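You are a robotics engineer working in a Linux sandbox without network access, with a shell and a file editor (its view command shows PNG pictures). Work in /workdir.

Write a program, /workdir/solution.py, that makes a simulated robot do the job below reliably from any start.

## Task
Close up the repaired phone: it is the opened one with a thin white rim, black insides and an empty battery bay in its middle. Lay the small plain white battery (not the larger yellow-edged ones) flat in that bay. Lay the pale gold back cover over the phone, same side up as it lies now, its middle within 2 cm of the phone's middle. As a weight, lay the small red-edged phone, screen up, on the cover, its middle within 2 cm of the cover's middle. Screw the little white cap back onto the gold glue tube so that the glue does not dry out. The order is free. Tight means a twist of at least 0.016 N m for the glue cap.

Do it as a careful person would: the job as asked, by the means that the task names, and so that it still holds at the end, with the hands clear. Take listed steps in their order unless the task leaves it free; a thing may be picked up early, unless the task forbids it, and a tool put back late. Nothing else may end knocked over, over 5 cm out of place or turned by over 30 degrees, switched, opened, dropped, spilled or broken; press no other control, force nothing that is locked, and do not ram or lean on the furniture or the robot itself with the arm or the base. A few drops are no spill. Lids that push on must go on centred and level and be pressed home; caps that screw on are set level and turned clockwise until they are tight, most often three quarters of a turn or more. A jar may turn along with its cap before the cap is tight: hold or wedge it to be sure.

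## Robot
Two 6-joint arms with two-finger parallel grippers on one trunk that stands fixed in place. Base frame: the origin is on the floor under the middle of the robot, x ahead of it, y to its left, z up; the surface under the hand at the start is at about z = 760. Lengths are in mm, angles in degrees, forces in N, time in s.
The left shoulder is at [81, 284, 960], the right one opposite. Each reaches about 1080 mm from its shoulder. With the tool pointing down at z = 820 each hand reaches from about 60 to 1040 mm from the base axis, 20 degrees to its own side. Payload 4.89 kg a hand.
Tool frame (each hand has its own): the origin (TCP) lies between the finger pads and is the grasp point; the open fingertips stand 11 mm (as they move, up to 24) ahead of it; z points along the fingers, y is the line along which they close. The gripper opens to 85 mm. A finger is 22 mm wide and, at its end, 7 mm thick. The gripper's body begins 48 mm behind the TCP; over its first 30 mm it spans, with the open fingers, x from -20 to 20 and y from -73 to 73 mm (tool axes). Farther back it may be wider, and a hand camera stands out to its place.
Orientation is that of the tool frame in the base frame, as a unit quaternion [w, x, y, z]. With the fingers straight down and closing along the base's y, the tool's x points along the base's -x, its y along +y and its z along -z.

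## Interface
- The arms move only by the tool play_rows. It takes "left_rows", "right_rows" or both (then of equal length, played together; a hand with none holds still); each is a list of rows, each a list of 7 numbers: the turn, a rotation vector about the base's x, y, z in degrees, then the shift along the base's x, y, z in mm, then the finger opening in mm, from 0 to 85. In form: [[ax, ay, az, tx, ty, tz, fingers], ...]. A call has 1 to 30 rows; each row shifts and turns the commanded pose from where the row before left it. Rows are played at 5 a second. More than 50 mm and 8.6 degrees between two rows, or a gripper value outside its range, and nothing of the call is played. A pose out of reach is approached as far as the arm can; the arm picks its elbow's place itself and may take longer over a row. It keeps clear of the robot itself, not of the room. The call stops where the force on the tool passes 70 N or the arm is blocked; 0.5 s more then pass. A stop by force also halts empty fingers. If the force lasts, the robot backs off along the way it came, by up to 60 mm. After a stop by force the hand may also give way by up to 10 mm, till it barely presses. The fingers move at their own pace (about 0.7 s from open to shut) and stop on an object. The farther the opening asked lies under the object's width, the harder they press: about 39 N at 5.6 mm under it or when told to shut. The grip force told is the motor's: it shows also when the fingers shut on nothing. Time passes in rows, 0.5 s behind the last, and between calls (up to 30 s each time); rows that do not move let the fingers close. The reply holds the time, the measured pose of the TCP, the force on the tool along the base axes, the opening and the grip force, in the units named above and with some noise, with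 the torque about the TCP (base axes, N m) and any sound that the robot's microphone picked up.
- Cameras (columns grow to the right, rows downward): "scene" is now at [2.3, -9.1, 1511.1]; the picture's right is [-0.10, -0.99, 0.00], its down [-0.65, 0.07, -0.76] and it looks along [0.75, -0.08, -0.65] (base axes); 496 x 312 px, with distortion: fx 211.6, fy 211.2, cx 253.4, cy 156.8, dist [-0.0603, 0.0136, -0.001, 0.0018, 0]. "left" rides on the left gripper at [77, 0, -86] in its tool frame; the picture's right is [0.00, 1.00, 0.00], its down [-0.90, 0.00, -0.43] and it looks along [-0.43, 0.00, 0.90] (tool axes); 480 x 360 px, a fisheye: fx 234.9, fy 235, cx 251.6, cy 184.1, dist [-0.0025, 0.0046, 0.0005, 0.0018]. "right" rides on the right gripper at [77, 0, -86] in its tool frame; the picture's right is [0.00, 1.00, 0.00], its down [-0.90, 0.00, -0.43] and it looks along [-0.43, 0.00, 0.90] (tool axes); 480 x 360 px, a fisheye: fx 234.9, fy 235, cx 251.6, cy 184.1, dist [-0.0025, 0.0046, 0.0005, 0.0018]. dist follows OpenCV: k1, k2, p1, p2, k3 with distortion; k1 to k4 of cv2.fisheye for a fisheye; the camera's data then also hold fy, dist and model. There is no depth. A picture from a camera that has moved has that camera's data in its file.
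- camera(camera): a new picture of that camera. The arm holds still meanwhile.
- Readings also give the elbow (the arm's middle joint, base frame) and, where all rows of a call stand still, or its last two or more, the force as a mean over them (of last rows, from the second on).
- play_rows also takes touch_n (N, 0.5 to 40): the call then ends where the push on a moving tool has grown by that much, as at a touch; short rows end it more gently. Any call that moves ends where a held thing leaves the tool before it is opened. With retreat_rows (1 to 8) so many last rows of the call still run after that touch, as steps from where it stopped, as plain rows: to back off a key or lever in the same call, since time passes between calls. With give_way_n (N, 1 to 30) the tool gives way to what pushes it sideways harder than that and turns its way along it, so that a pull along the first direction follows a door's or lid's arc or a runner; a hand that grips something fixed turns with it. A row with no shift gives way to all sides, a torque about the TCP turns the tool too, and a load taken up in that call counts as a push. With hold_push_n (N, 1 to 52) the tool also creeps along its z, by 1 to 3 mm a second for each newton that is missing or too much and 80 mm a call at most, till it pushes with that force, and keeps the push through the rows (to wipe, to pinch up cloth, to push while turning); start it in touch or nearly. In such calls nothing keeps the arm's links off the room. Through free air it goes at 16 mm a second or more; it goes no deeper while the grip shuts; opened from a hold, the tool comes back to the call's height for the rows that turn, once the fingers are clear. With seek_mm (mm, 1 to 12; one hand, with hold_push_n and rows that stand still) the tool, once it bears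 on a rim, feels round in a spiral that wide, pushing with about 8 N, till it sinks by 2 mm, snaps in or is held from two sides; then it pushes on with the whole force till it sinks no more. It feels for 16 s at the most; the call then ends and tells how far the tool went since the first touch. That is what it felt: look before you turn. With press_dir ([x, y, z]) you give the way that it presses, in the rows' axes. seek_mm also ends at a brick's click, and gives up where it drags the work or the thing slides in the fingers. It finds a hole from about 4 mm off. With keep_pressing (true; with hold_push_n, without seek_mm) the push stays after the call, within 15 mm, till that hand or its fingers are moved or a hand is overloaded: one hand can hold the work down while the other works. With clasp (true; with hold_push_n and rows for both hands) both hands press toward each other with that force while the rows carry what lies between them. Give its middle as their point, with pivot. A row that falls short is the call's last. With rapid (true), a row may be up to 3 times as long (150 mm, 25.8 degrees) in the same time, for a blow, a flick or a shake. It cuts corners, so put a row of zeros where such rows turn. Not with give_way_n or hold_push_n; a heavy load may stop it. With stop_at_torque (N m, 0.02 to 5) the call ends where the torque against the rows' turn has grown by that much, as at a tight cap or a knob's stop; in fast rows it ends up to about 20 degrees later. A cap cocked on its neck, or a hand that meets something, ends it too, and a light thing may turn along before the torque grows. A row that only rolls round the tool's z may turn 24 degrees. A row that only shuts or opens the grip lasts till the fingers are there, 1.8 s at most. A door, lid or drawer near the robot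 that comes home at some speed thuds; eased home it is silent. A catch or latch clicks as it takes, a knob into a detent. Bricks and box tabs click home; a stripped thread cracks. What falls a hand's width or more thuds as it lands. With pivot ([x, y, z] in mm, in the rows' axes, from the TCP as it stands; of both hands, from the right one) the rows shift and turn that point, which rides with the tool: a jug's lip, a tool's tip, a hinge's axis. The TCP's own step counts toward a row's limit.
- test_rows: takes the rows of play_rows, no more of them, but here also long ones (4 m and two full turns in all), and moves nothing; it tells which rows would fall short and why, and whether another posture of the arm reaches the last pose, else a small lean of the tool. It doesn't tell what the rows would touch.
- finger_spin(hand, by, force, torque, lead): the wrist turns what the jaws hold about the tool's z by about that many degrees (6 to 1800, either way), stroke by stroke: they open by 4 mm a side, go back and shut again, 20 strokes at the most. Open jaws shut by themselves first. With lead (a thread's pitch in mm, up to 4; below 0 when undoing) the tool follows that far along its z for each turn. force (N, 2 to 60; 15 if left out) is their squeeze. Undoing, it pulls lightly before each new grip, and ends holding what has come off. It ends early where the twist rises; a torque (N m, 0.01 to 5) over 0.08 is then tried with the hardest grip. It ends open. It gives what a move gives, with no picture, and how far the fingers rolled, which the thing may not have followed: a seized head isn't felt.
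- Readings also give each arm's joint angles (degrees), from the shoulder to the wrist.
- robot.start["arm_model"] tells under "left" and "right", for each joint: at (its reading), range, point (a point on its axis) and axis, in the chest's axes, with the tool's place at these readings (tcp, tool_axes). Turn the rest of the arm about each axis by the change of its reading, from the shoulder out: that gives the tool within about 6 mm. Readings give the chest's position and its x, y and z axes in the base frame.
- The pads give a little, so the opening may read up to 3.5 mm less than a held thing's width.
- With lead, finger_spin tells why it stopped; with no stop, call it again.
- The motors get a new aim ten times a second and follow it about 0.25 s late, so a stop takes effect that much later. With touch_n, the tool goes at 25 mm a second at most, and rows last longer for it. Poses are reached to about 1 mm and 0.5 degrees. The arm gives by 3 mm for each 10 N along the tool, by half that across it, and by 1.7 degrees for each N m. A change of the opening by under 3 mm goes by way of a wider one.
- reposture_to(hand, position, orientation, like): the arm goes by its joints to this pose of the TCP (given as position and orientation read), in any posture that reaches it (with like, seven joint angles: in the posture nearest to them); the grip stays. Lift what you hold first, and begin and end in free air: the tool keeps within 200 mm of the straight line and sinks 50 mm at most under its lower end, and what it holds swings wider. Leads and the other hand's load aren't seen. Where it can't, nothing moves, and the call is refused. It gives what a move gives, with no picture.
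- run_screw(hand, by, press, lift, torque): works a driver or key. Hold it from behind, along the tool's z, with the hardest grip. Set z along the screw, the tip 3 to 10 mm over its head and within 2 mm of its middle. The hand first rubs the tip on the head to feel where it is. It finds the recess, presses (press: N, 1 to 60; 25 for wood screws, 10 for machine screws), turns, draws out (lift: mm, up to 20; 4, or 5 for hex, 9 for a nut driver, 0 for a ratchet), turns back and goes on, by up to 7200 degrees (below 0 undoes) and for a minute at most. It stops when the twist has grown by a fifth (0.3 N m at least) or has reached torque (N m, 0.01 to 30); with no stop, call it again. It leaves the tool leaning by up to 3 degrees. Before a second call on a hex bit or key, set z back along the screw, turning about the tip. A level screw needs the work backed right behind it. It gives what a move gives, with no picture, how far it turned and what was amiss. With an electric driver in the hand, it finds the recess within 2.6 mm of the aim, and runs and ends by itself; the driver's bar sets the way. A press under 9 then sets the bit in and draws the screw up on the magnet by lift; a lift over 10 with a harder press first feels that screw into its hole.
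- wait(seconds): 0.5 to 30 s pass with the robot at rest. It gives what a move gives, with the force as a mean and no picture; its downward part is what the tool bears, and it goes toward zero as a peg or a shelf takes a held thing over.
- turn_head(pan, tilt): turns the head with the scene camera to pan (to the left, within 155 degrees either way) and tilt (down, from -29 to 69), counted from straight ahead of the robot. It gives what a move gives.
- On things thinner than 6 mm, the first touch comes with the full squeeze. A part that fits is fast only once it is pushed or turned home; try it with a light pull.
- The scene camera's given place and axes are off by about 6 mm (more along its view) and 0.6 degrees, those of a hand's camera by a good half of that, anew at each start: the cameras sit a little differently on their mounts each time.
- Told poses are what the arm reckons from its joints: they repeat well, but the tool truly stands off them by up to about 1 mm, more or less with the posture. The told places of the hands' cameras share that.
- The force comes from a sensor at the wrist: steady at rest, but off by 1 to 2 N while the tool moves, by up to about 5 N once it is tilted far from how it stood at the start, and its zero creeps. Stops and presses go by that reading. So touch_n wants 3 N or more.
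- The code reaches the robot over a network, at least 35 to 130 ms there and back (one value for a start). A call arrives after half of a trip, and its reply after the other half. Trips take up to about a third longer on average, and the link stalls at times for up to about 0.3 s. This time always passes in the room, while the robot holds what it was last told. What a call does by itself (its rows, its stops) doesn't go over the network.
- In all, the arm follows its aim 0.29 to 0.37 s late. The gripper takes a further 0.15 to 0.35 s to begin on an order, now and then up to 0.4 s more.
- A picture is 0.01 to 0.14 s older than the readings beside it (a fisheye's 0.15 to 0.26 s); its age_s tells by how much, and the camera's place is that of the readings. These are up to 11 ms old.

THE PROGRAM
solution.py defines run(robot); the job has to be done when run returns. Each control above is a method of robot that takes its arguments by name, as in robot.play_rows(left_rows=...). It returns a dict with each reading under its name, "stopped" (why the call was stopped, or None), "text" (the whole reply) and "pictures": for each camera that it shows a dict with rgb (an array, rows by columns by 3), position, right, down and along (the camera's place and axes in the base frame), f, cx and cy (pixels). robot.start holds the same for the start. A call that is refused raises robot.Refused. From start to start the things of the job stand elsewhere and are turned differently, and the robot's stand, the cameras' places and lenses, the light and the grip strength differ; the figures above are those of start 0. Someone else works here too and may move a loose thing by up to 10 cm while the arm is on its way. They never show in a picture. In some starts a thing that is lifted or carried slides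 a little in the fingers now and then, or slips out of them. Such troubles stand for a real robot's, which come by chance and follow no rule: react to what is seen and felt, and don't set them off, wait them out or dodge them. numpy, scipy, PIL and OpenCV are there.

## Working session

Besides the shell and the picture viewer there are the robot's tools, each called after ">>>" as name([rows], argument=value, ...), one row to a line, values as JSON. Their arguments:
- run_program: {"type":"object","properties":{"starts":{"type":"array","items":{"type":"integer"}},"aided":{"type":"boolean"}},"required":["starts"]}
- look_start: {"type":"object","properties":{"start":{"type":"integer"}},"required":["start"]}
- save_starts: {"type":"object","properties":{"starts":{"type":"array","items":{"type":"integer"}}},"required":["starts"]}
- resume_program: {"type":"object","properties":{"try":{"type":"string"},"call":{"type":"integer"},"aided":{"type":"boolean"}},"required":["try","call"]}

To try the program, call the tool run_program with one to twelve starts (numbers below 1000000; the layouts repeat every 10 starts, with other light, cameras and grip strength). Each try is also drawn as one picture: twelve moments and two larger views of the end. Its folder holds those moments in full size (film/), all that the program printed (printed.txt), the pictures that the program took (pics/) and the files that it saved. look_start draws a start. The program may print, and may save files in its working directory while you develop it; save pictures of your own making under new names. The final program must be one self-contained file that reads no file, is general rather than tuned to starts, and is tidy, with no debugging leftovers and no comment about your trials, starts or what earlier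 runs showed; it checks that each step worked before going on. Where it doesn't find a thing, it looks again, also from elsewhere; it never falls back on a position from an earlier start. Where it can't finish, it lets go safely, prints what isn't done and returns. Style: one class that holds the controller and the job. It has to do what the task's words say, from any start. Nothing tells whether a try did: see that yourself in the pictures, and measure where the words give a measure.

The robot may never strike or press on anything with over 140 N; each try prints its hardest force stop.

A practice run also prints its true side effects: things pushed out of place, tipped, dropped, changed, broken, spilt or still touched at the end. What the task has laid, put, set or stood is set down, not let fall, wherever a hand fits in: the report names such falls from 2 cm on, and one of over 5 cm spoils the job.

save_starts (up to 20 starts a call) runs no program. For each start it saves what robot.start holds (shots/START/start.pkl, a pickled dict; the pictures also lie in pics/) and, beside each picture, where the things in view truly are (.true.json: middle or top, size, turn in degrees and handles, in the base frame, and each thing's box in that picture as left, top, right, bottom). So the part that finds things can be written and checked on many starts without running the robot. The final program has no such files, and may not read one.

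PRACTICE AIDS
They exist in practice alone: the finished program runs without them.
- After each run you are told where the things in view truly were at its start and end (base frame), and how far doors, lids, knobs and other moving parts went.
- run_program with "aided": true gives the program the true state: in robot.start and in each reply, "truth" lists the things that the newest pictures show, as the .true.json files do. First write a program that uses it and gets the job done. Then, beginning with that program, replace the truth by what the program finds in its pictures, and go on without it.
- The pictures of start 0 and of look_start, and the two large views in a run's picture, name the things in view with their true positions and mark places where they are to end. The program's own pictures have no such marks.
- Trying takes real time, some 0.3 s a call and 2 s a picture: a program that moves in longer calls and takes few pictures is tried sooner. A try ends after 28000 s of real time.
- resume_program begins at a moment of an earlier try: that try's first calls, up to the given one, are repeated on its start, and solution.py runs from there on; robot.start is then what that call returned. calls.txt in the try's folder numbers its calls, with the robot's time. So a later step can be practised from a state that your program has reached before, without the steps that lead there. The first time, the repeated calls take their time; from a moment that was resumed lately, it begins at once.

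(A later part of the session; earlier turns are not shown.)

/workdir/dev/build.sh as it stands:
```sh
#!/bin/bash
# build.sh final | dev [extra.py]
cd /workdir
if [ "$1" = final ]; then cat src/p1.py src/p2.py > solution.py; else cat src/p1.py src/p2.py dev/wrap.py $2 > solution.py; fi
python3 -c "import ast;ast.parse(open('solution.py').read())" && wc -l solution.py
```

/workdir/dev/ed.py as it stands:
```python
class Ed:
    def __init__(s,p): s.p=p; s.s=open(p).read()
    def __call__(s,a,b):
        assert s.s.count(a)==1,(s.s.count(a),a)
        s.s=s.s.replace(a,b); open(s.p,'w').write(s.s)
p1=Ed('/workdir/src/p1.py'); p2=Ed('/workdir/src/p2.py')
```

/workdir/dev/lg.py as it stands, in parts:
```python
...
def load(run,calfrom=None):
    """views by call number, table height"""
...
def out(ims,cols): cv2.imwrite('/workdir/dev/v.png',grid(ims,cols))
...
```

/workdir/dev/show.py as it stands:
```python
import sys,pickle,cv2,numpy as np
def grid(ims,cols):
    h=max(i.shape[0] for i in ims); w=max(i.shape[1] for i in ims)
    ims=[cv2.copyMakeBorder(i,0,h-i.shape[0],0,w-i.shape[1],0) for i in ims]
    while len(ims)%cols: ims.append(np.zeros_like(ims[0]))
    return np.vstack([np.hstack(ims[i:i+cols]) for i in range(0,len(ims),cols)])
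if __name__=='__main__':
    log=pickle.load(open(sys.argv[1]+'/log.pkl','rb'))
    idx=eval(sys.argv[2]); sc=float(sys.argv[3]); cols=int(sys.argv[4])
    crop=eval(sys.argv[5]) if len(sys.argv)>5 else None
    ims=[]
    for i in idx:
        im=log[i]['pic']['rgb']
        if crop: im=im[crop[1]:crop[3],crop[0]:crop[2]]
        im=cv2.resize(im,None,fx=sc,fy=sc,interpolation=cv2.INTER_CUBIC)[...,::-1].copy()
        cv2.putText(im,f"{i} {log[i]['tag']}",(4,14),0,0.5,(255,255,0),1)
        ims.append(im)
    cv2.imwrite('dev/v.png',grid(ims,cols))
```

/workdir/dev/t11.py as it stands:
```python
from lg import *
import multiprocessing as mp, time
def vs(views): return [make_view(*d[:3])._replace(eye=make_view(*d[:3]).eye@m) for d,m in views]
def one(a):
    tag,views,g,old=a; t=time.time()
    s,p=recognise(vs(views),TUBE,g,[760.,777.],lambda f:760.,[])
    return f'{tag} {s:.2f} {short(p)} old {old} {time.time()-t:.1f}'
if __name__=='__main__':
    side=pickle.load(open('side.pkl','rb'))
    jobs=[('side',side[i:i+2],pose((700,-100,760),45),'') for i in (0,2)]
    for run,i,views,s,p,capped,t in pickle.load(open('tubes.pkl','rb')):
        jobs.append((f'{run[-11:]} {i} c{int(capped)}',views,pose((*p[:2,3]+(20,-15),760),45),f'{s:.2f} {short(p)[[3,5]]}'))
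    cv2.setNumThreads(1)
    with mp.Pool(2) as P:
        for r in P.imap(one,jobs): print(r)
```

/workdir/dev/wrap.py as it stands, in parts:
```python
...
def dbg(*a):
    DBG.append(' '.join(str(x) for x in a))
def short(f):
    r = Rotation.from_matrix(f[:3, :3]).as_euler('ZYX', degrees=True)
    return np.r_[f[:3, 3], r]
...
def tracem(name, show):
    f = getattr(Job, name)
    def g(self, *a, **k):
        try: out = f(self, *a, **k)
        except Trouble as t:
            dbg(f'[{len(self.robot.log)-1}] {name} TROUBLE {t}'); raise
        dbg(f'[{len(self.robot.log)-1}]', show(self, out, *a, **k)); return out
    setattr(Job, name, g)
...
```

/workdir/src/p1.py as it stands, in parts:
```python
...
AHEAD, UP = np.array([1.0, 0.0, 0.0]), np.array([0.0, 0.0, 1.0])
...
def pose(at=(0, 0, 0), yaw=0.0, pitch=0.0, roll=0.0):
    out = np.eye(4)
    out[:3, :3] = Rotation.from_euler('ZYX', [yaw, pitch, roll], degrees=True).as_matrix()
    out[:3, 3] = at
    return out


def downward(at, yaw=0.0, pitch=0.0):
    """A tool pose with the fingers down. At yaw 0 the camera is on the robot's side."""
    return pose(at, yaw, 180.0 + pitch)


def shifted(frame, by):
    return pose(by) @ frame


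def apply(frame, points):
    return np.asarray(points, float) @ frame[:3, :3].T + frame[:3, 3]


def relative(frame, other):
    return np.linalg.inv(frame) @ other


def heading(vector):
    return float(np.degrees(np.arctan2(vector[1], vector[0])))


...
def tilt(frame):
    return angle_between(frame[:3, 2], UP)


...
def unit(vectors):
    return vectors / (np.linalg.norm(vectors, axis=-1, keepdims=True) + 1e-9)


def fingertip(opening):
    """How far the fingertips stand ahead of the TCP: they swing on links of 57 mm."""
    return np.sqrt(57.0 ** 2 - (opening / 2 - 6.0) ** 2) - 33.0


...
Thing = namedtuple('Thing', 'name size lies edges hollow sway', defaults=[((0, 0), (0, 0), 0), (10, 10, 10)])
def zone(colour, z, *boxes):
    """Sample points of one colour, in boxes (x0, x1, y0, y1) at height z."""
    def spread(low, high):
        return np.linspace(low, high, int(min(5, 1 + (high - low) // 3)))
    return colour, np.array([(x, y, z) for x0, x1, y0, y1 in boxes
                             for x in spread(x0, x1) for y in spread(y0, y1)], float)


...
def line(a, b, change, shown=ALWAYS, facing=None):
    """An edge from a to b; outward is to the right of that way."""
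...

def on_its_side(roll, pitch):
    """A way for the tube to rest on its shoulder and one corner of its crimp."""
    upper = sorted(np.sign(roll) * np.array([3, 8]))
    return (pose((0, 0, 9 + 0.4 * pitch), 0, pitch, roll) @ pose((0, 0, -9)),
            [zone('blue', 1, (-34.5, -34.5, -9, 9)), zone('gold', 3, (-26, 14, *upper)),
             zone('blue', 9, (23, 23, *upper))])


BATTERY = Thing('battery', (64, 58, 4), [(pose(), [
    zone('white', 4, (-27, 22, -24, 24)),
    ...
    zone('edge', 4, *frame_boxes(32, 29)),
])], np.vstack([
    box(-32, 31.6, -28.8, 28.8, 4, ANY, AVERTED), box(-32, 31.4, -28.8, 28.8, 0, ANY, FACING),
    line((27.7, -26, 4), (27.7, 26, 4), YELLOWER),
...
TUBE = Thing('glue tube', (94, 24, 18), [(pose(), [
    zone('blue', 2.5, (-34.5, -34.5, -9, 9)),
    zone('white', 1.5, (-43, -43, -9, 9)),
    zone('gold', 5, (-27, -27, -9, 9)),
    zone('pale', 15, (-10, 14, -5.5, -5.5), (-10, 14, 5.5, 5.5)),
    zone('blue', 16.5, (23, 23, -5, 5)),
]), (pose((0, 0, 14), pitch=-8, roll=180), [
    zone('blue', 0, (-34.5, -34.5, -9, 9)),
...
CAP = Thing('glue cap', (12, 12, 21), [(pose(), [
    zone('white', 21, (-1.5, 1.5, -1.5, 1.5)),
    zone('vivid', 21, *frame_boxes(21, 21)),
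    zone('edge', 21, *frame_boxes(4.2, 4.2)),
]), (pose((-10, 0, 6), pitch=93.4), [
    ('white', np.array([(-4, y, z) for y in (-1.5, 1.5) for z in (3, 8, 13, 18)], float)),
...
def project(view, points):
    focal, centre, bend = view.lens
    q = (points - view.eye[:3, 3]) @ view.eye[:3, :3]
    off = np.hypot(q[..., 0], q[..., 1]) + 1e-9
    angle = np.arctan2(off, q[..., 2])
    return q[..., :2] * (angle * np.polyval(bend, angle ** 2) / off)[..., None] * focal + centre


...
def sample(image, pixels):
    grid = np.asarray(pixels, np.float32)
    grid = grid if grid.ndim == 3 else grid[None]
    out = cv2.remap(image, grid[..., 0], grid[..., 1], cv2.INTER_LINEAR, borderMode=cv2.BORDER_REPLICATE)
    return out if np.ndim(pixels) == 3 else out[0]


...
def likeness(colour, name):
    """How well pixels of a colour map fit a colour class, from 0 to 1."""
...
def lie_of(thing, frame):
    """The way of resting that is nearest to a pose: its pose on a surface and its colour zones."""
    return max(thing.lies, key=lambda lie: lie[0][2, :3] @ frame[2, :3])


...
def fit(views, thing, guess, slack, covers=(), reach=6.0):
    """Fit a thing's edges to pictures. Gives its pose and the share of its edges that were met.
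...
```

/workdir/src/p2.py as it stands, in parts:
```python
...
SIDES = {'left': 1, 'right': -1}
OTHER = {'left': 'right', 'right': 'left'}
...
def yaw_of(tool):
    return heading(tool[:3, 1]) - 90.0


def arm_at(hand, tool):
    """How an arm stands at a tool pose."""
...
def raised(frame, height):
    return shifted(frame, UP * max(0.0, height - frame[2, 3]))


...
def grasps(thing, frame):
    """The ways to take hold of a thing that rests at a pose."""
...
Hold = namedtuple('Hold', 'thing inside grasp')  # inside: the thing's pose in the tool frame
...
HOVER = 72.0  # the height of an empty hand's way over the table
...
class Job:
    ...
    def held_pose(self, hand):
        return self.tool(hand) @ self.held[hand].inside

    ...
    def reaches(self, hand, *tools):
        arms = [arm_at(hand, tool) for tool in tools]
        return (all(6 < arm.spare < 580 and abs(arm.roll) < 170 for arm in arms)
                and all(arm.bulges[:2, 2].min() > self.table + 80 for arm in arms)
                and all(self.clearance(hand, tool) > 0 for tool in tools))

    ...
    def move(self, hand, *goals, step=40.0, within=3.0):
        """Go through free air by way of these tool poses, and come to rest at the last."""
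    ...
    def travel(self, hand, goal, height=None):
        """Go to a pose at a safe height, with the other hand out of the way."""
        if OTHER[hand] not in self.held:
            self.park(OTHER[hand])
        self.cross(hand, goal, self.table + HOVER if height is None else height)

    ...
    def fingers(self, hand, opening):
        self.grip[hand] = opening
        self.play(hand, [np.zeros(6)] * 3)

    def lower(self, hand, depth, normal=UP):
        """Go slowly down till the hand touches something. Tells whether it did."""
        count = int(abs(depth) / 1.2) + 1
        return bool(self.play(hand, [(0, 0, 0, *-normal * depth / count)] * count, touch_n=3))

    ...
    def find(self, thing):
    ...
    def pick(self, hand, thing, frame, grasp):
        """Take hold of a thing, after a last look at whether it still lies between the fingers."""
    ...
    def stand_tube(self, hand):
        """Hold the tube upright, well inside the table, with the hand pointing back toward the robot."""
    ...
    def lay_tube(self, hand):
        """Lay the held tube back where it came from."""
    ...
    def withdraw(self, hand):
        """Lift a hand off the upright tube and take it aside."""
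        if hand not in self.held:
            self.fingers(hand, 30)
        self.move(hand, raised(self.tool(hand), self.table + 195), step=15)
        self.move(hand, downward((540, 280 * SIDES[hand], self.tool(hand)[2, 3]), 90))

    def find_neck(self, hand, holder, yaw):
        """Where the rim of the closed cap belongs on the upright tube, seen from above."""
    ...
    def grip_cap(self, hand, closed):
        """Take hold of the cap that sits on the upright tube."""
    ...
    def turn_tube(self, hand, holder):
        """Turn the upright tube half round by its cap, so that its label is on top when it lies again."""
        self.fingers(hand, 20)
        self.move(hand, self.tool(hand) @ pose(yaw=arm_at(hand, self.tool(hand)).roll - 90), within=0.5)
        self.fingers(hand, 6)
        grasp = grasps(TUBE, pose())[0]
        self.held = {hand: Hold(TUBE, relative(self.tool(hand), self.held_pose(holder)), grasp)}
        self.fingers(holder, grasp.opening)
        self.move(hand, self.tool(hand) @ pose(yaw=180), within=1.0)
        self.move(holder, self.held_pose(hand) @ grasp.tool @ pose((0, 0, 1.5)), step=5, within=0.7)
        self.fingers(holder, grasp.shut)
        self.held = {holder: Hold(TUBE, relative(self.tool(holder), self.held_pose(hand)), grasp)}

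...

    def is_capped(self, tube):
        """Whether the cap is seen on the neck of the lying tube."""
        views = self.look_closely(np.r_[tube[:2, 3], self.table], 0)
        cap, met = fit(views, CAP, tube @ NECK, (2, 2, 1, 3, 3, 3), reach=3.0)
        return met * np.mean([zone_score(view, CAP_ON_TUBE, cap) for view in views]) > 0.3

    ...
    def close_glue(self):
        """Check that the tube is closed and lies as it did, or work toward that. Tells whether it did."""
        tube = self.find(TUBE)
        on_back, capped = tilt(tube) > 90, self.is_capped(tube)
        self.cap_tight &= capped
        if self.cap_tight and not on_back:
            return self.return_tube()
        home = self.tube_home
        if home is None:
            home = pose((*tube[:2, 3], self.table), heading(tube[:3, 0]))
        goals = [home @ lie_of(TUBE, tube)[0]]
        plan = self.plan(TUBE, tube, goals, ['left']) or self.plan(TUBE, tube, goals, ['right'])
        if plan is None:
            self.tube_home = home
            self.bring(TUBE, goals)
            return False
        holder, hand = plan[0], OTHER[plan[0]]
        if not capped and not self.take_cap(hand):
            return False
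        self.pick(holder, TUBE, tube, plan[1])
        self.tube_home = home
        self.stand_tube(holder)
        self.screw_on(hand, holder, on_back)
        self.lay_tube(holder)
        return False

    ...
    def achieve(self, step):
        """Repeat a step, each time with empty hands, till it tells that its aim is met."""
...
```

```bash
cd /workdir/dev; cat > e.py <<'E'
from ed import *
s=open('../src/p1.py').read()
a=s.index("def on_its_side"); b=s.index("BATTERY = Thing('battery',")
p1(s[a:b],'''def rolled(roll):
    """A way for the tube to rest when it has rolled about its axis, onto its side or its back."""
    pitch = np.interp(abs(roll), (65, 125, 163), (5, -3, -8))
    y, z = 8 * np.sin(np.radians(roll)), 9 + 8 * np.cos(np.radians(roll))
    return pose((0, 0, 8.6 + 0.4 * pitch), 0, pitch, roll) @ pose((0, 0, -9)), [
        zone('blue', 1, (-34.5, -34.5, -9, 9)),
        zone('gold', 2, (-26, 14, y - 3, y + 3)),
        zone('blue', z, (23, 23, y - 3, y + 3))]


''')
s=open('../src/p1.py').read()
a=s.index("]), (pose((0, 0, 14), pitch=-8, roll=180), ["); b=s.index("], np.vstack([\n    line((-46.7")
p1(s[a:b],"]), *map(rolled, (65, 125, 163, 180, -163, -125, -65))")
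p2('''        """Turn the upright tube half round by its cap, so that its label is on top when it lies again."""
''','''        """Turn the upright tube by its cap, so that its label is on top when it lies again."""
''')
p2('''        self.held = {hand: Hold(TUBE, relative(self.tool(hand), self.held_pose(holder)), grasp)}
        self.fingers(holder, grasp.opening)
        self.move(hand, self.tool(hand) @ pose(yaw=180), within=1.0)
''','''        turn = heading(self.held_pose(holder)[:3, 2]) - heading(-self.tool(holder)[:3, 2])
        self.held = {hand: Hold(TUBE, relative(self.tool(hand), self.held_pose(holder)), grasp)}
        self.fingers(holder, grasp.opening)
        self.move(hand, self.tool(hand) @ pose(yaw=turn), within=1.0)
''')
p2('''    def is_capped(self, tube):''','''    def press_flat(self, tube):
        """Tip over a tube that rests on its side, by a light press on the raised corner of its crimp."""
        corner = apply(tube, (-42, 12 * np.sign(tube[2, 1]), 1))
        tools = [downward(corner + UP * (fingertip(0) + 12), yaw) for yaw in (0, 90, -90)]
        hand, tool = max(product(SIDES, tools), key=lambda option: self.reaches(*option))
        self.travel(hand, raised(tool, self.table + HOVER))
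        self.fingers(hand, 0)
        self.move(hand, tool, step=20)
        self.lower(hand, corner[2] + 12 - self.table)
        self.move(hand, raised(self.tool(hand), self.table + HOVER), step=20)

    def is_capped(self, tube):''')
p2('''        tube = self.find(TUBE)
        on_back, capped''','''        tube = self.find(TUBE)
        if abs(tube[2, 1]) > 0.55:
            self.press_flat(tube)
            return False
        on_back, capped''')
E
python3 e.py;  OMP_NUM_THREADS=1 python3 t11.py | cut -c1-130 | sed 's/_start/_/' | head -16
cat > roll.py <<'E'
def SETUP(job):
    rng = np.random.default_rng(int(np.asarray(job.robot.start['pictures']['scene']['rgb'], np.int64).sum()))
    job.achieve(job.survey); job.achieve(job.close_glue)
    def spoil():
        angle = angles[0]
        tube = job.find(TUBE)
        goals = [job.tube_home @ lie_of(TUBE, tube)[0]]
        plan = job.plan(TUBE, tube, goals, ['left']) or job.plan(TUBE, tube, goals, ['right'])
        holder, hand = plan[0], OTHER[plan[0]]
        job.pick(holder, TUBE, tube, plan[1]); job.stand_tube(holder)
        yaw = yaw_of(job.tool(holder)) + 130
        neck = job.find_neck(hand, holder, yaw)
        job.grip_cap(hand, neck @ pose(yaw=yaw) @ grasps(CAP, neck)[0].tool)
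        job.fingers(hand, 20)
        job.move(hand, job.tool(hand) @ pose(yaw=arm_at(hand, job.tool(hand)).roll - angle / 2), within=0.5)
        job.fingers(hand, 6)
        hold = job.held[holder]
        job.held = {hand: Hold(TUBE, relative(job.tool(hand), job.held_pose(holder)), hold.grasp)}
        job.fingers(holder, 46)
        job.move(hand, job.tool(hand) @ pose(yaw=angle), within=1.0)
        job.fingers(holder, 13)
        job.held = {holder: Hold(TUBE, relative(job.tool(holder), job.held_pose(hand)), hold.grasp)}
        job.withdraw(hand)
        job.lay_tube(holder)
        dbg(f'SPOILT {angle} at call {len(job.robot.log)}'); print('spoilt', angle, len(job.robot.log))
        return True
    angles = [int(s * rng.uniform(a, b)) for s, (a, b) in zip(rng.choice([-1, 1], 3), ((45, 85), (85, 120), (120, 150)))]
    while angles:
        job.achieve(spoil); angles.pop(0)
        print(job.achieve(job.close_glue))
    job.achieve(job.rest)
tracem('press_flat', lambda s, o, t: f'pressed flat {short(t)}')
tracem('turn_tube', lambda s, o, *a: 'turned tube')
E
./build.sh dev dev/roll.py
```

```text
side 0.61 [ 721.9 -142.1  773.    96.3   -3.   125. ] old  2.2
side 0.54 [ 721.4 -143.8  772.8   96.8   -3.   125. ] old  1.6
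015_32 465 c0 0.83 [ 768.  -102.3  757.8   44.5   -0.9    2. ] old 0.76 [44.5  0. ] 2.4
015_32 522 c1 0.65 [ 768.2 -106.9  759.4   41.5    0.     0. ] old 0.74 [41.2  0. ] 2.3
015_33 1046 c0 0.72 [ 669.1 -103.8  759.7   45.2    0.     0. ] old 0.71 [45.4  0. ] 2.0
015_33 1092 c0 0.77 [ 671.5 -102.8  759.7   46.     0.     0. ] old 0.77 [46.1  0. ] 2.0
015_33 1149 c0 0.59 [ 671.3 -102.7  760.    45.5    0.     0. ] old 0.67 [45.2  3.4] 2.3
015_33 1173 c0 0.71 [ 670.8 -102.3  759.7   45.6    0.     0. ] old 0.71 [45.6  0. ] 2.2
015_33 1227 c1 0.55 [ 596.    38.7  773.6 -154.9   -8.   163. ] old 0.48 [-156.9  180. ] 2.2
015_33 1242 c1 0.74 [ 594.9   41.3  773.7 -152.7   -8.   163. ] old 0.75 [-153.6  167.1] 2.3
015_33 1285 c1 0.74 [ 590.6   48.5  773.7 -161.4   -8.  -163. ] old 0.49 [-154.4 -173.1] 2.3
015_33 1321 c1 0.76 [ 475.2   13.6  773.8  173.    -8.  -163. ] old 0.68 [174.5 180. ] 1.7
015_33 1369 c1 0.74 [ 571.7   50.9  759.7 -157.6    0.     0. ] old 0.74 [-157.5    0. ] 2.1
015_33 1385 c1 0.74 [ 572.2   51.5  759.8 -157.2    0.     0. ] old 0.80 [-156.9    0. ] 2.2
015_33 1415 c1 0.75 [ 604.2  -39.9  759.7 -135.9    0.     0. ] old 0.66 [-135.8    0. ] 2.0
015_33 1455 c1 0.74 [ 670.4 -105.2  759.9   43.2    0.     0. ] old 0.69 [43.2  0. ] 2.2
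1657 solution.py
```

>>> run_program(starts=[40,43], aided=true)

```text
start 40: the program ran to its end; ended at 2999 s after 1310 calls; force stops 0; side effects: none; picture: runs/022_start40/film.png
truly, at the start (base frame, mm): spare battery middle [585.0, 361.0, 762.0], turned 72.0 degrees; battery bay top [855.0, 226.0, 776.0], turned -90.0 degrees; back cover middle [721.0, 244.0, 763.0], turned -90.0 degrees; opened phone middle [874.0, 227.0, 776.0], turned -90.0 degrees; phone middle [545.0, -22.0, 765.0], turned -90.0 degrees; glue tube middle [719.0, -3.0, 769.0], turned -45.0 degrees; screwdriver middle [849.0, 325.0, 775.0], turned -155.0 degrees; speaker module middle [811.0, 227.0, 778.0], turned -90.0 degrees; glue cap middle [720.0, -130.0, 771.0], turned -90.0 degrees; board cover middle [918.0, 227.0, 778.0], turned -90.0 degrees; backless phone middle [978.0, 401.0, 783.0], turned -87.0 degrees; long phone frame middle [977.0, 399.0, 775.0], turned -85.0 degrees; nylon spudger middle [979.0, 356.0, 774.0], turned -87.0 degrees; pry stick middle [989.0, 332.0, 773.0], turned -94.0 degrees; pry lever middle [993.0, 318.0, 774.0], turned -97.0 degrees; steel spudger middle [993.0, 345.0, 773.0], turned -90.0 degrees
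truly, at the end (base frame, mm): spare battery middle [585.0, 361.0, 762.0], turned 72.0 degrees; battery bay top [855.0, 226.0, 776.0], turned -90.0 degrees; back cover middle [721.0, 244.0, 763.0], turned -90.0 degrees; opened phone middle [874.0, 227.0, 776.0], turned -90.0 degrees; phone middle [545.0, -22.0, 765.0], turned -90.0 degrees; glue tube middle [721.0, -1.0, 769.0], turned -43.0 degrees; screw dish middle [715.0, -475.0, 767.0], turned -90.0 degrees; screwdriver middle [849.0, 325.0, 775.0], turned -155.0 degrees; temperature dial middle [813.0, -578.0, 790.0], turned to 0.0 degrees (shut 0.0, open 120.0); speaker module middle [811.0, 227.0, 778.0], turned -90.0 degrees; warming plate switch middle [822.0, -615.0, 791.0], turned to -12.0 degrees (shut -12.0, open 12.0)
truly, parts that move: tweezer leg turns from 0 (shut) to 3 (open) degrees: -0 at the start, -0 to -0 on the way, -0 at the end; temperature dial turns from 0 (shut) to 120 (open) degrees: 0 at the start, 0 to 0 on the way, 0 at the end; swivel cap turns from 0 (shut) to 360 (open) degrees: 0 at the start, 0 to 0 on the way, 0 at the end; warming plate switch turns from -12 (shut) to 12 (open) degrees: -12 at the start, -12 to -12 on the way, -12 at the end; wallet flap turns from 178 (shut) to 0 (open) degrees: 0 at the start, 0 to 0 on the way, 0 at the end; power key slides from 0 (shut) to 1 (open) mm: -0 at the start, -0 to -0 on the way, -0 at the end; battery clip turns from 0 (shut) to 100 (open) degrees: -0 at the start, -0 to -0 on the way, -0 at the end; clamp jaw turns from 0 (shut) to 20 (open) degrees: -0.2 at the start, -0.2 to -0.2 on the way, -0.2 at the end
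spoilt 58 151
True
spoilt -90 200
The glue tube was not found.
The glue tube was not found.
The glue tube was not found.
The glue tube was not found.
The glue tube was not found.
False
The fingers missed the glue tube.
The fingers missed the glue tube.
spoilt 149 1225
The glue cap was not found on the upright tube.
True
calls 1311 t 2999.2 cpu 860

start 43: the program ran to its end; ended at 1135 s after 458 calls; force stops 0; side effects: none; picture: runs/022_start43/film.png
truly, at the start (base frame, mm): spare battery middle [429.0, 331.0, 762.0], turned -144.0 degrees; battery bay top [805.0, 126.0, 776.0], turned -90.0 degrees; back cover middle [483.0, 57.0, 763.0], turned -90.0 degrees; opened phone middle [824.0, 127.0, 776.0], turned -90.0 degrees; phone middle [553.0, -157.0, 765.0], turned -90.0 degrees; glue tube middle [669.0, -103.0, 769.0], turned -45.0 degrees; glue cap middle [670.0, -230.0, 771.0], turned -90.0 degrees; screwdriver middle [799.0, 225.0, 775.0], turned -155.0 degrees; speaker module middle [761.0, 127.0, 778.0], turned -90.0 degrees; board cover middle [868.0, 127.0, 778.0], turned -90.0 degrees; backless phone middle [928.0, 301.0, 783.0], turned -87.0 degrees; long phone frame middle [927.0, 299.0, 775.0], turned -85.0 degrees; nylon spudger middle [929.0, 256.0, 774.0], turned -87.0 degrees; pry lever middle [943.0, 218.0, 774.0], turned -97.0 degrees; pry stick middle [939.0, 232.0, 773.0], turned -94.0 degrees; opening strip middle [829.0, -31.0, 772.0], turned -85.0 degrees
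truly, at the end (base frame, mm): spare battery middle [429.0, 331.0, 762.0], turned -144.0 degrees; battery bay top [805.0, 126.0, 776.0], turned -90.0 degrees; back cover middle [483.0, 57.0, 763.0], turned -90.0 degrees; opened phone middle [824.0, 127.0, 776.0], turned -90.0 degrees; phone middle [553.0, -157.0, 765.0], turned -90.0 degrees; glue tube middle [669.0, -104.0, 769.0], turned -44.0 degrees; screw dish middle [665.0, -575.0, 767.0], turned -90.0 degrees; screwdriver middle [799.0, 225.0, 775.0], turned -155.0 degrees; temperature dial middle [763.0, -678.0, 790.0], turned to 0.0 degrees (shut 0.0, open 120.0); speaker module middle [761.0, 127.0, 778.0], turned -90.0 degrees; glue cap middle [697.0, -74.0, 769.0], turned 136.0 degrees
truly, parts that move: tweezer leg turns from 0 (shut) to 3 (open) degrees: -0 at the start, -0 to -0 on the way, -0 at the end; swivel cap turns from 0 (shut) to 360 (open) degrees: 0 at the start, 0 to 0 on the way, 0 at the end; temperature dial turns from 0 (shut) to 120 (open) degrees: 0 at the start, 0 to 0 on the way, 0 at the end; wallet flap turns from 178 (shut) to 0 (open) degrees: 0 at the start, 0 to 0 on the way, 0 at the end; clamp jaw turns from 0 (shut) to 20 (open) degrees: -0.2 at the start, -0.2 to -0.2 on the way, -0.2 at the end; power key slides from 0 (shut) to 1 (open) mm: -0 at the start, -0 to -0 on the way, -0 at the end
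spoilt -67 145
True
spoilt -91 188
The glue tube was not found.
True
spoilt 132 407
True
calls 459 t 1135.2 cpu 193
```

```bash
cd /workdir; for r in 022_start40 022_start43; do echo $r; grep -n "SPOILT\|pressed\|turned tube\|recognise glue tube\|TROUBLE" runs/$r/dbg.txt | cut -c1-120 | awk 'NR<=22 || /SPOILT|pressed|turned|TROUBLE/' | head -45; done
```

```text
022_start40
11:  recognise glue tube 0.75 [719.8  -3.3 760.3  45.8   0.    0. ]
31:  recognise glue tube 0.79 [720.1  -3.5 760.4  46.    0.    0. ]
32:  recognise glue tube 0.79 [720.1  -3.5 760.4  46.    0.    0. ]
33:  recognise glue tube 0.79 [720.1  -3.5 760.4  46.    0.    0. ]
45:SPOILT 58 at call 151
46:  recognise glue tube 0.81 [730.9 -15.3 760.5  47.2   0.    0. ]
47:  recognise glue tube 0.81 [730.9 -15.3 760.5  47.2   0.    0. ]
48:  recognise glue tube 0.81 [730.9 -15.3 760.5  47.2   0.    0. ]
60:SPOILT -90 at call 200
61:  recognise glue tube 0.20 [708.5   8.5 768.   43.8   5.   65. ]
62:  recognise glue tube 0.00 [722.5   5.  761.2  45.5 -23.7  61.9]
63:  recognise glue tube 0.34 [ 697.9 -265.2  778.    65.9   -9.1  138.4]
64:  recognise glue tube 0.30 [ 719.3 -391.3  789.3  -35.5    4.2   77. ]
65:  recognise glue tube 0.30 [ 913.1 -247.2  768.5   82.3   -1.2  119.3]
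66:  recognise glue tube 0.34 [ 937.7 -256.1  769.4   76.3    1.5 -121.8]
67:  recognise glue tube 0.26 [ 715.  -277.   774.4   35.4   -8.   163. ]
68:  recognise glue tube 0.30 [ 718.1 -275.7  774.4   32.5   -8.   163. ]
69:  recognise glue tube 0.33 [ 932.5 -247.8  774.3   39.8    1.3  -75.7]
70:  recognise glue tube 0.29 [ 923.9 -254.9  772.3   86.4   -2.7  147.4]
71:  recognise glue tube 0.36 [ 712.4 -344.5  766.7  -34.8   15.5  -54.2]
72:  recognise glue tube 0.34 [ 747.2 -397.6  771.5 -119.3  -11.8  165.5]
73:  recognise glue tube 0.21 [814.6  84.7 779.6 -96.6  -5.8  12.6]
86:[380] pressed flat [710.1   9.6 767.8  44.    5.   65. ]
90:[393] pressed flat [709.9   9.2 768.3  45.    5.   65. ]
144:[770] pressed flat [709.8   9.  768.2  44.9   5.   65. ]
162:[881] pressed flat [710.    8.8 769.3  45.2   5.   65. ]
190:[1071] pick TROUBLE the fingers missed the glue tube
208:[1180] pick TROUBLE the fingers missed the glue tube
221:SPOILT 149 at call 1225
230:[1245] find_neck TROUBLE the glue cap was not found on the upright tube
243:[1295] turned tube
022_start43
11:  recognise glue tube 0.74 [ 668.8 -103.   760.2   45.3    0.     0. ]
31:  recognise glue tube 0.79 [ 667.5 -103.4  760.4   44.5    0.     0. ]
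32:  recognise glue tube 0.79 [ 667.5 -103.4  760.4   44.5    0.     0. ]
33:  recognise glue tube 0.79 [ 667.5 -103.4  760.4   44.5    0.     0. ]
45:SPOILT -67 at call 145
46:  recognise glue tube 0.86 [656.4 -93.8 760.4  44.9   0.    0. ]
47:  recognise glue tube 0.86 [656.4 -93.8 760.4  44.9   0.    0. ]
48:  recognise glue tube 0.86 [656.4 -93.8 760.4  44.9   0.    0. ]
60:SPOILT -91 at call 188
61:  recognise glue tube 0.18 [659.9 -96.1 767.9  46.5   5.   65. ]
62:  recognise glue tube 0.00 [659.8 -95.7 769.9  46.8   4.   73.2]
63:  recognise glue tube 0.25 [ 634.6 -359.   778.6  -86.2    9.8   50.1]
64:  recognise glue tube 0.22 [ 643.6 -361.5  764.4   82.3    5.   -65. ]
65:  recognise glue tube 0.17 [660.5 -96.4 768.5  46.9   6.5  65.8]
66:  recognise glue tube 0.48 [660.4 -96.  768.1  46.4   5.   65. ]
68:[238] pressed flat [660.4 -96.  768.1  46.4   5.   65. ]
69:  recognise glue tube 0.21 [660.6 -96.3 768.1  47.5   5.   65. ]
70:  recognise glue tube 0.46 [660.4 -96.1 768.5  46.9   5.   65. ]
72:[251] pressed flat [660.4 -96.1 768.5  46.9   5.   65. ]
73:  recognise glue tube 0.19 [660.5 -96.6 768.5  47.3   5.1  65.4]
74:  recognise glue tube 0.19 [660.  -96.7 768.3  46.9   5.   65. ]
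75:  recognise glue tube 0.36 [ 634.3 -362.9  787.5   82.8   -0.2  -50.7]
84:[336] pressed flat [660.5 -96.  768.2  46.8   5.   65. ]
88:[349] pressed flat [660.5 -95.9 768.   46.9   5.   65. ]
92:[362] pressed flat [660.5 -96.1 768.1  47.2   5.   65. ]
107:SPOILT 132 at call 407
118:[441] turned tube
```

```bash
cd /workdir/dev; sed -n '60,72p;84,97p' ../runs/022_start43/dbg.txt | cut -c1-140; cat > t13.py <<'E'
from lg import *
ims=[]; keep=[]
def crop(v,f,sc=4,pad=20):
    px=project(v,apply(f,TUBE.edges[:,:3])); lo=np.maximum(px.min(0)-pad,0).astype(int); hi=(px.max(0)+pad).astype(int)
    return cv2.resize(v.rgb[lo[1]:hi[1],lo[0]:hi[0]],None,fx=sc,fy=sc,interpolation=cv2.INTER_CUBIC).clip(0,255).astype(np.uint8)[...,::-1].copy()
for run,a,g in (('022_start43',188,pose((660.4,-96,768.1),46.4,5,65)),('022_start40',200,pose((710,9.3,768.1),44.5,5,65))):
    V,z,log=load(run); idx=[i for i in V if i>a][:4]; print(idx)
    keep.append(([(V.d[i],V.m[V.d[i][3]]) for i in idx],g))
    for i in idx:
        v=V[i]; ims.append(crop(v,g,3))
        print(i,[ (n,round(float(likeness(sample(v.colour,project(v,apply(g,p))),n).mean()),2)) for n,p in lie_of(TUBE,g)[1]], fit([v],TUBE,g,(3,3,2,20,5,5),reach=3)[1])
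    del V,log
pickle.dump(keep,open('side2.pkl','wb'))
out(ims,4)
E
python3 t13.py
```

```text
SPOILT -91 at call 188
  recognise glue tube 0.18 [659.9 -96.1 767.9  46.5   5.   65. ]
  recognise glue tube 0.00 [659.8 -95.7 769.9  46.8   4.   73.2]
  recognise glue tube 0.25 [ 634.6 -359.   778.6  -86.2    9.8   50.1]
  recognise glue tube 0.22 [ 643.6 -361.5  764.4   82.3    5.   -65. ]
  recognise glue tube 0.17 [660.5 -96.4 768.5  46.9   6.5  65.8]
  recognise glue tube 0.48 [660.4 -96.  768.1  46.4   5.   65. ]
[237] lower 34.8 True z=810.1 tips=786.4 F=[-0.7, 0.9, 1.8]
[238] pressed flat [660.4 -96.  768.1  46.4   5.   65. ]
  recognise glue tube 0.21 [660.6 -96.3 768.1  47.5   5.   65. ]
  recognise glue tube 0.46 [660.4 -96.1 768.5  46.9   5.   65. ]
[250] lower 35.2 True z=810.1 tips=786.4 F=[-0.3, 0.3, 1.8]
[251] pressed flat [660.4 -96.1 768.5  46.9   5.   65. ]
[336] pressed flat [660.5 -96.  768.2  46.8   5.   65. ]
  recognise glue tube 0.12 [661.2 -96.3 766.8  47.3   5.   65. ]
  recognise glue tube 0.48 [660.5 -95.9 768.   46.9   5.   65. ]
[348] lower 34.6 True z=809.9 tips=786.2 F=[-0.3, 0.2, 1.1]
[349] pressed flat [660.5 -95.9 768.   46.9   5.   65. ]
  recognise glue tube 0.16 [662.  -95.8 765.7  47.6   5.   65. ]
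  recognise glue tube 0.47 [660.5 -96.1 768.1  47.2   5.   65. ]
[361] lower 34.8 True z=788.0 tips=764.3 F=[-0.7, -0.2, 1.7]
[362] pressed flat [660.5 -96.1 768.1  47.2   5.   65. ]
  recognise glue tube 0.74 [656.5 -92.1 760.4  44.2   0.    0. ]
  recognise glue tube 0.75 [656.5 -92.1 760.4  44.2   0.    0. ]
  recognise glue tube 0.75 [656.5 -92.1 760.4  44.2   0.    0. ]
[369] lower 31.0 True z=781.6 tips=760.3 F=[-0.5, 0.1, 1.5]
[369] rise -0.2 least -0.4 opening 46
[189, 191, 193, 195]
189 [('blue', 0.19), ('gold', 0.61), ('blue', 0.87)] 0.84375
191 [('blue', 0.0), ('gold', 0.25), ('blue', 1.0)] 0.7410714285714286
193 [('blue', 0.0), ('gold', 0.21), ('blue', 1.0)] 0.7297297297297297
195 [('blue', 0.0), ('gold', 0.12), ('blue', 0.68)] 0.7407407407407407
[201, 203, 205, 207]
201 [('blue', 0.2), ('gold', 0.54), ('blue', 1.0)] 0.8442622950819673
203 [('blue', 0.0), ('gold', 0.37), ('blue', 1.0)] 0.7747747747747747
205 [('blue', 0.0), ('gold', 0.3), ('blue', 1.0)] 0.7117117117117117
207 [('blue', 0.0), ('gold', 0.36), ('blue', 0.67)] 0.7835051546391752
```

View /workdir/dev/v.png

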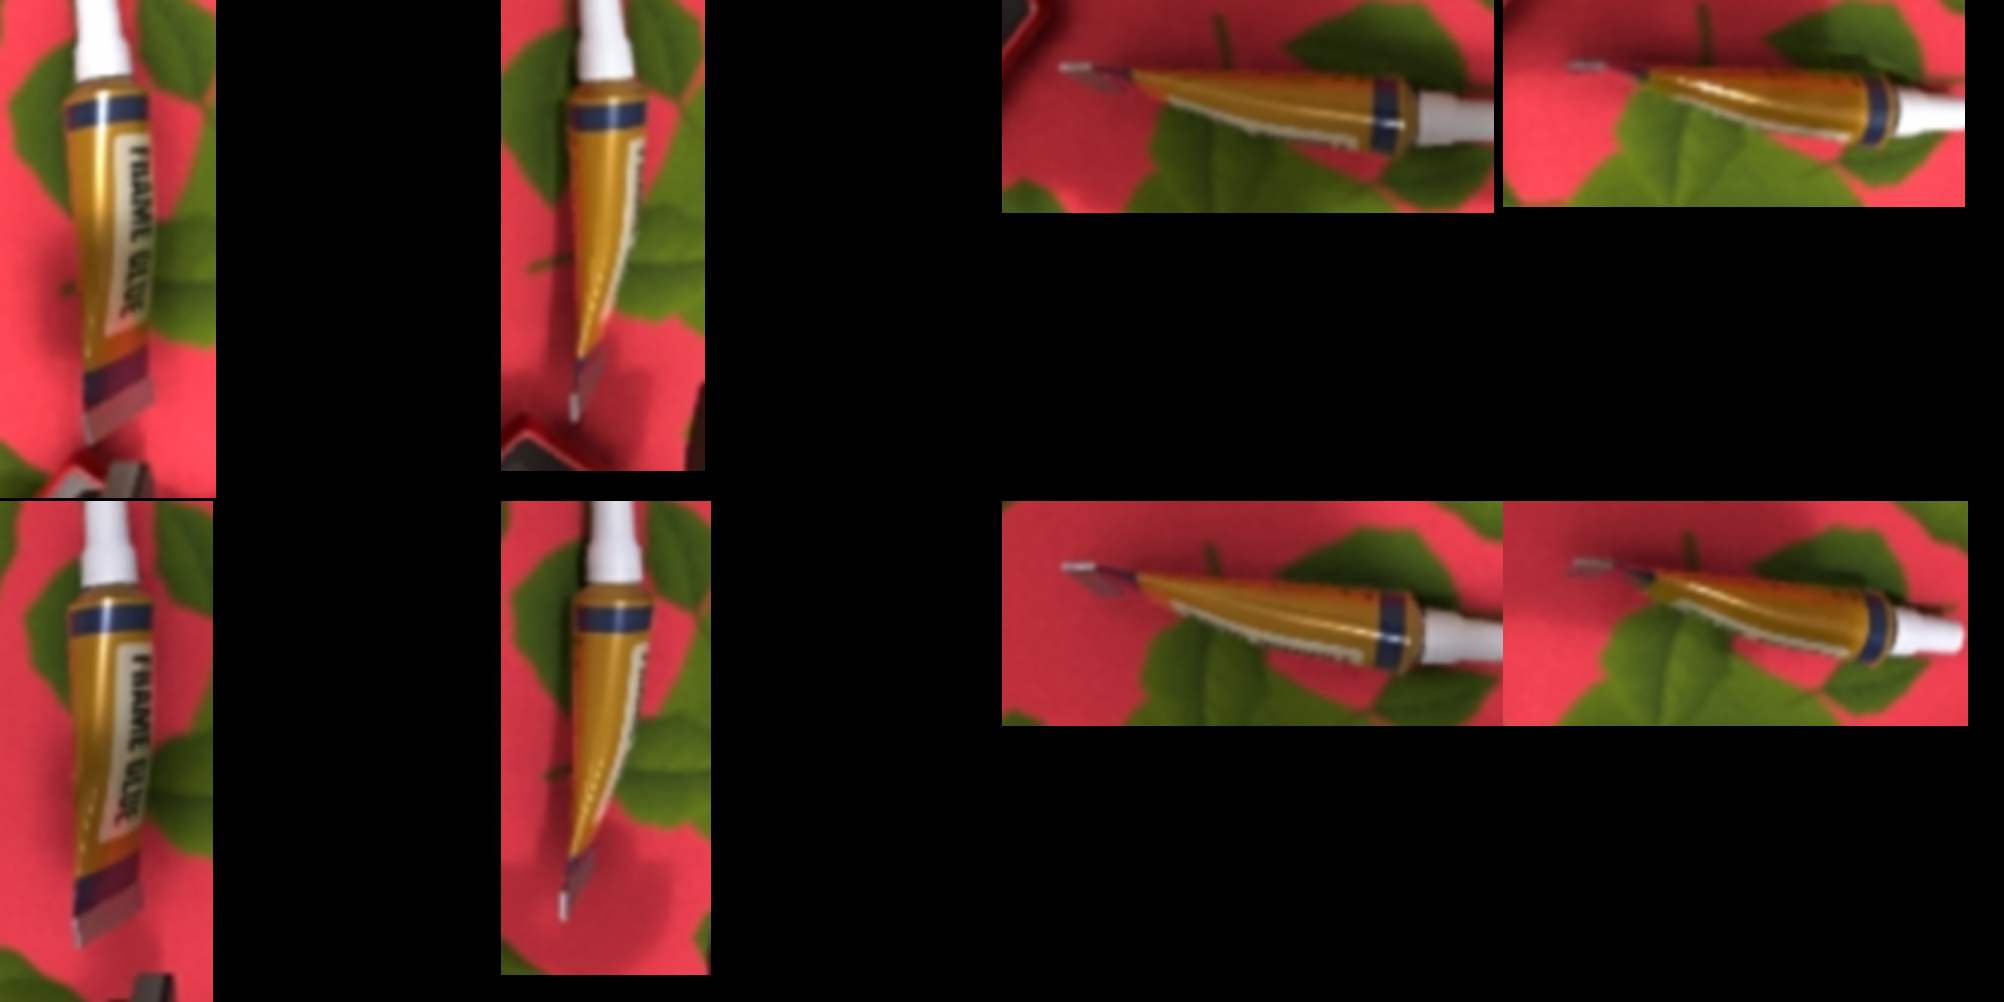

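```bash
cd /workdir/dev; sed -n '221,250p' ../runs/022_start40/dbg.txt | cut -c1-150; sed -n '107,125p' ../runs/022_start43/dbg.txt | cut -c1-150;  cat > e.py <<'E'
from ed import *
s=open('../src/p1.py').read()
a=s.index("def rolled"); b=s.index("BATTERY = Thing('battery',")
p1(s[a:b],'''def rolled(roll):
    """A way for the tube to rest when it has rolled about its axis, onto its side or its back."""
    pitch = np.interp(abs(roll), (65, 125, 163), (5, -3, -8))
    side, top = np.sin(np.radians(roll)), np.cos(np.radians(roll))
    return pose((0, 0, 8.6 + 0.4 * pitch), 0, pitch, roll) @ pose((0, 0, -9)), [
        zone('gold', 5 + 4 * min(0, top), (-20, -6, 11 * side, 11 * side)),
        zone('gold', 8 + 8 * min(0, top), (0, 16, 10 * side, 10 * side)),
        zone('blue', 9 + 8 * top, (23, 23, 8 * side - 3, 8 * side + 3)),
        *([zone('blue', 1, (-34.5, -34.5, -9, 9))] if abs(roll) > 150 else [])]


''')
s=open('../src/p2.py').read()
a=s.index("    def press_flat"); b=s.index("    def is_capped")
p2(s[a:b],'''    def tip_over(self, tube):
        """Tip a tube that rests on its side over, by a push against the raised corner of its crimp."""
        corner = apply(tube, (-42, 13 * np.sign(tube[2, 1]), 1))
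        way = unit(tube[:3, 2] * (1, 1, 0)) * (-1 if tilt(tube) < 90 else 1)
        starts = [downward(corner - 22 * way + UP * (fingertip(0) - 6), yaw) for yaw in (0, 90, -90)]
        hand, start = max(product(SIDES, starts), key=lambda option: self.reaches(*option))
        self.travel(hand, raised(start, self.table + HOVER))
        self.fingers(hand, 0)
        self.move(hand, start, step=20)
        self.move(hand, shifted(start, 28 * way), step=4)
        self.move(hand, raised(self.tool(hand), self.table + HOVER), step=20)

''')
p2("self.press_flat(tube)","self.tip_over(tube)")
E
python3 e.py; sed -i 's/press_flat/tip_over/; s/pressed flat/tipped over/' roll.py
python3 - <<'E'
s=open('/workdir/dev/t11.py').read()
s=s.replace("    for run,i,views","    for v,g in pickle.load(open('side2.pkl','rb')): jobs+=[('side2',v[i:i+2],pose((*g[:2,3]+(10,-10),760),45),'') for i in (0,2)]\n    for run,i,views")
open('/workdir/dev/t11.py','w').write(s)
E
OMP_NUM_THREADS=1 python3 t11.py | cut -c1-130 | sed 's/_start/_/' > t11.out; head -20 t11.out; awk 'NR>20{printf "%s ", $4}' t11.out; tail -n +21 t11.out | grep -v " 0\. *\] old" | cut -c1-100
```

```text
SPOILT 149 at call 1225
  recognise glue tube 0.74 [ 719.1   -5.8  774.8   44.6   -8.  -163. ]
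[1232] lower 50.8 True z=781.9 tips=760.5 F=[-1.1, -0.2, 1.1]
[1232] rise -0.3 least -0.7 opening 46
  about glue tube met 0.77 d=[ 0.3  0.6 -0.2 -0.1 -0.1 -0. ]
[1235] picked glue tube left [ 12.5  -5.1  -7.5   2.4  -7.6 -17.2] open 22.1 F 10.2 tool [ 725.4    3.6  784.8   45.     0.1 -180. ]
  about glue tube met 0.69 d=[-1.7 -1.   1.4  0.7 -0.4 -0. ]
  about glue tube met 0.60 d=[-3.  -0.2  1.4  0.3 -1.  -0.1]
  about glue cap met 0.39 d=[-1.8  2.9  0.6 -0.  -0.  -0. ]
[1245] find_neck TROUBLE the glue cap was not found on the upright tube
[1255] lower 35.0 True z=785.1 tips=761.3 F=[-1.1, -0.1, 1.2]
[1257] set down goal [ 720.9   -6.   774.3   45.8   -8.  -163. ]
  recognise glue tube 0.75 [ 724.4   -3.3  774.5   45.2   -8.  -163. ]
[1268] lower 51.0 True z=782.0 tips=760.6 F=[-1.6, 0.3, 0.8]
[1268] rise -0.0 least -0.5 opening 46
  about glue tube met 0.80 d=[-0.1  0.7 -0.2 -0.1 -0.2 -0. ]
[1275] picked glue tube left [ 12.5  -5.1  -7.5   2.4  -7.6 -17.2] open 22.1 F 10.4 tool [ 730.1    5.7  785.2   44.9    0.2 -179.8]
  about glue tube met 0.55 d=[-1.  -0.7  0.7  0.6 -0.1 -0. ]
  about glue tube met 0.63 d=[-0.7 -0.8 -0.6  0.5 -0.2 -0.1]
  about glue cap met 0.55 d=[-3.2 -0.4  0.6 -0.  -0.  -0. ]
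[1285] neck [575.4  35.1 877.3]
[1287] lower 24.0 False z=911.3 tips=888.0 F=[-1.0, 0.2, 0.1]
[1295] turned tube
[1303] lower 35.0 True z=784.2 tips=760.5 F=[-2.0, 0.3, 1.3]
[1305] set down goal [719.8  -3.3 760.3  45.8   0.    0. ]
  recognise glue tube 0.82 [720.2  -1.5 760.4  47.3   0.    0. ]
  recognise glue tube 0.82 [720.2  -1.5 760.4  47.3   0.    0. ]
SPOILT 132 at call 407
  recognise glue tube 0.73 [ 665.4 -104.1  774.7   45.8   -8.  -163. ]
[414] lower 50.4 True z=782.0 tips=760.7 F=[-0.5, -0.5, 1.9]
[414] rise -0.2 least -0.7 opening 46
  about glue tube met 0.78 d=[-0.3  0.7 -0.3 -0.1 -0.1 -0. ]
[417] picked glue tube left [ 12.5  -5.1  -7.5   2.4  -7.6 -17.2] open 22.4 F 10.6 tool [671.1 -94.5 784.7  45.5   0.2 179.8]
  about glue tube met 0.67 d=[ 1.4 -0.1 -0.5  0.3  0.4 -0.1]
  about glue tube met 0.62 d=[-0.3 -0.3 -1.1  0.2  0.2 -0. ]
  about glue cap met 0.57 d=[-3.8 -2.2  0.1  0.  -0.  -0. ]
[427] neck [521.5  36.6 878.9]
[431] lower 24.0 False z=912.9 tips=889.6 F=[0.0, 0.7, 0.7]
[441] turned tube
[451] lower 35.0 True z=784.3 tips=760.5 F=[-0.8, -0.8, 2.0]
[453] set down goal [ 668.8 -103.   760.2   45.3    0.     0. ]
  recognise glue tube 0.80 [ 668.2 -103.3  760.4   46.3    0.     0. ]
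  recognise glue tube 0.79 [ 668.2 -103.3  760.4   46.3    0.     0. ]
side 0.63 [ 721.9 -142.1  773.    96.3   -3.   125. ] old  2.8
side 0.74 [ 721.4 -143.8  772.8   96.7   -3.   125. ] old  2.3
side2 0.43 [ 595.2 -208.1  786.6   -5.     6.5   74.7] old  2.2
side2 0.59 [659.5 -95.5 769.4  46.4   4.3  73.8] old  2.2
side2 0.78 [709.    8.7 766.4  43.8   5.   65. ] old  2.7
side2 0.58 [709.    9.2 768.5  42.    5.8  77.8] old  2.3
015_32 465 c0 0.83 [ 768.  -102.3  757.8   44.5   -0.9    2. ] old 0.76 [44.5  0. ] 2.9
015_32 522 c1 0.65 [ 768.2 -106.9  759.4   41.5    0.     0. ] old 0.74 [41.2  0. ] 2.8
015_33 1046 c0 0.72 [ 669.1 -103.8  759.7   45.2    0.     0. ] old 0.71 [45.4  0. ] 2.5
015_33 1092 c0 0.77 [ 671.5 -102.8  759.7   46.     0.     0. ] old 0.77 [46.1  0. ] 2.6
015_33 1149 c0 0.59 [ 671.3 -102.7  760.    45.5    0.     0. ] old 0.67 [45.2  3.4] 2.7
015_33 1173 c0 0.71 [ 670.8 -102.3  759.7   45.6    0.     0. ] old 0.71 [45.6  0. ] 2.7
015_33 1227 c1 0.62 [ 596.    38.7  773.7 -154.9   -8.   163. ] old 0.48 [-156.9  180. ] 2.8
015_33 1242 c1 0.74 [ 594.9   41.3  773.7 -152.7   -8.   163. ] old 0.75 [-153.6  167.1] 2.7
015_33 1285 c1 0.74 [ 590.6   48.5  773.7 -161.5   -8.  -163. ] old 0.49 [-154.4 -173.1] 2.7
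015_33 1321 c1 0.78 [ 475.2   13.6  773.8  173.    -8.  -163. ] old 0.68 [174.5 180. ] 2.7
015_33 1369 c1 0.74 [ 571.7   50.9  759.7 -157.6    0.     0. ] old 0.74 [-157.5    0. ] 2.9
015_33 1385 c1 0.74 [ 572.2   51.5  759.8 -157.2    0.     0. ] old 0.80 [-156.9    0. ] 2.6
015_33 1415 c1 0.75 [ 604.2  -39.9  759.7 -135.9    0.     0. ] old 0.66 [-135.8    0. ] 2.7
015_33 1455 c1 0.74 [ 670.4 -105.2  759.9   43.2    0.     0. ] old 0.69 [43.2  0. ] 2.9
0.82 0.72 0.72 0.78 0.71 0.71 0.75 0.81 0.91 0.87 0.81 0.86 0.67 0.79 0.60 0.82 0.82 0.75 0.75 0.74 0.73 0.73 0.79 0.72 0.73 0.83 0.64 0.72 0.72 0.65 0.75 0.67 0.53 0.75 0.68 0.77 0.66 015_34 1451 c0 0.82 [ 670.  -103.5  757.4   44.8   -0.9   -1.6] old 0.81 [44.7  0. ] 2.9
015_39 161 c0 0.72 [769.3  -1.9 757.2  44.5  -1.    1. ] old 0.64 [44.6  0. ] 2.9
015_39 213 c1 0.78 [508.7  59.1 757.5 135.3   1.   -2.5] old 0.82 [135.3  -2.8] 3.1
```

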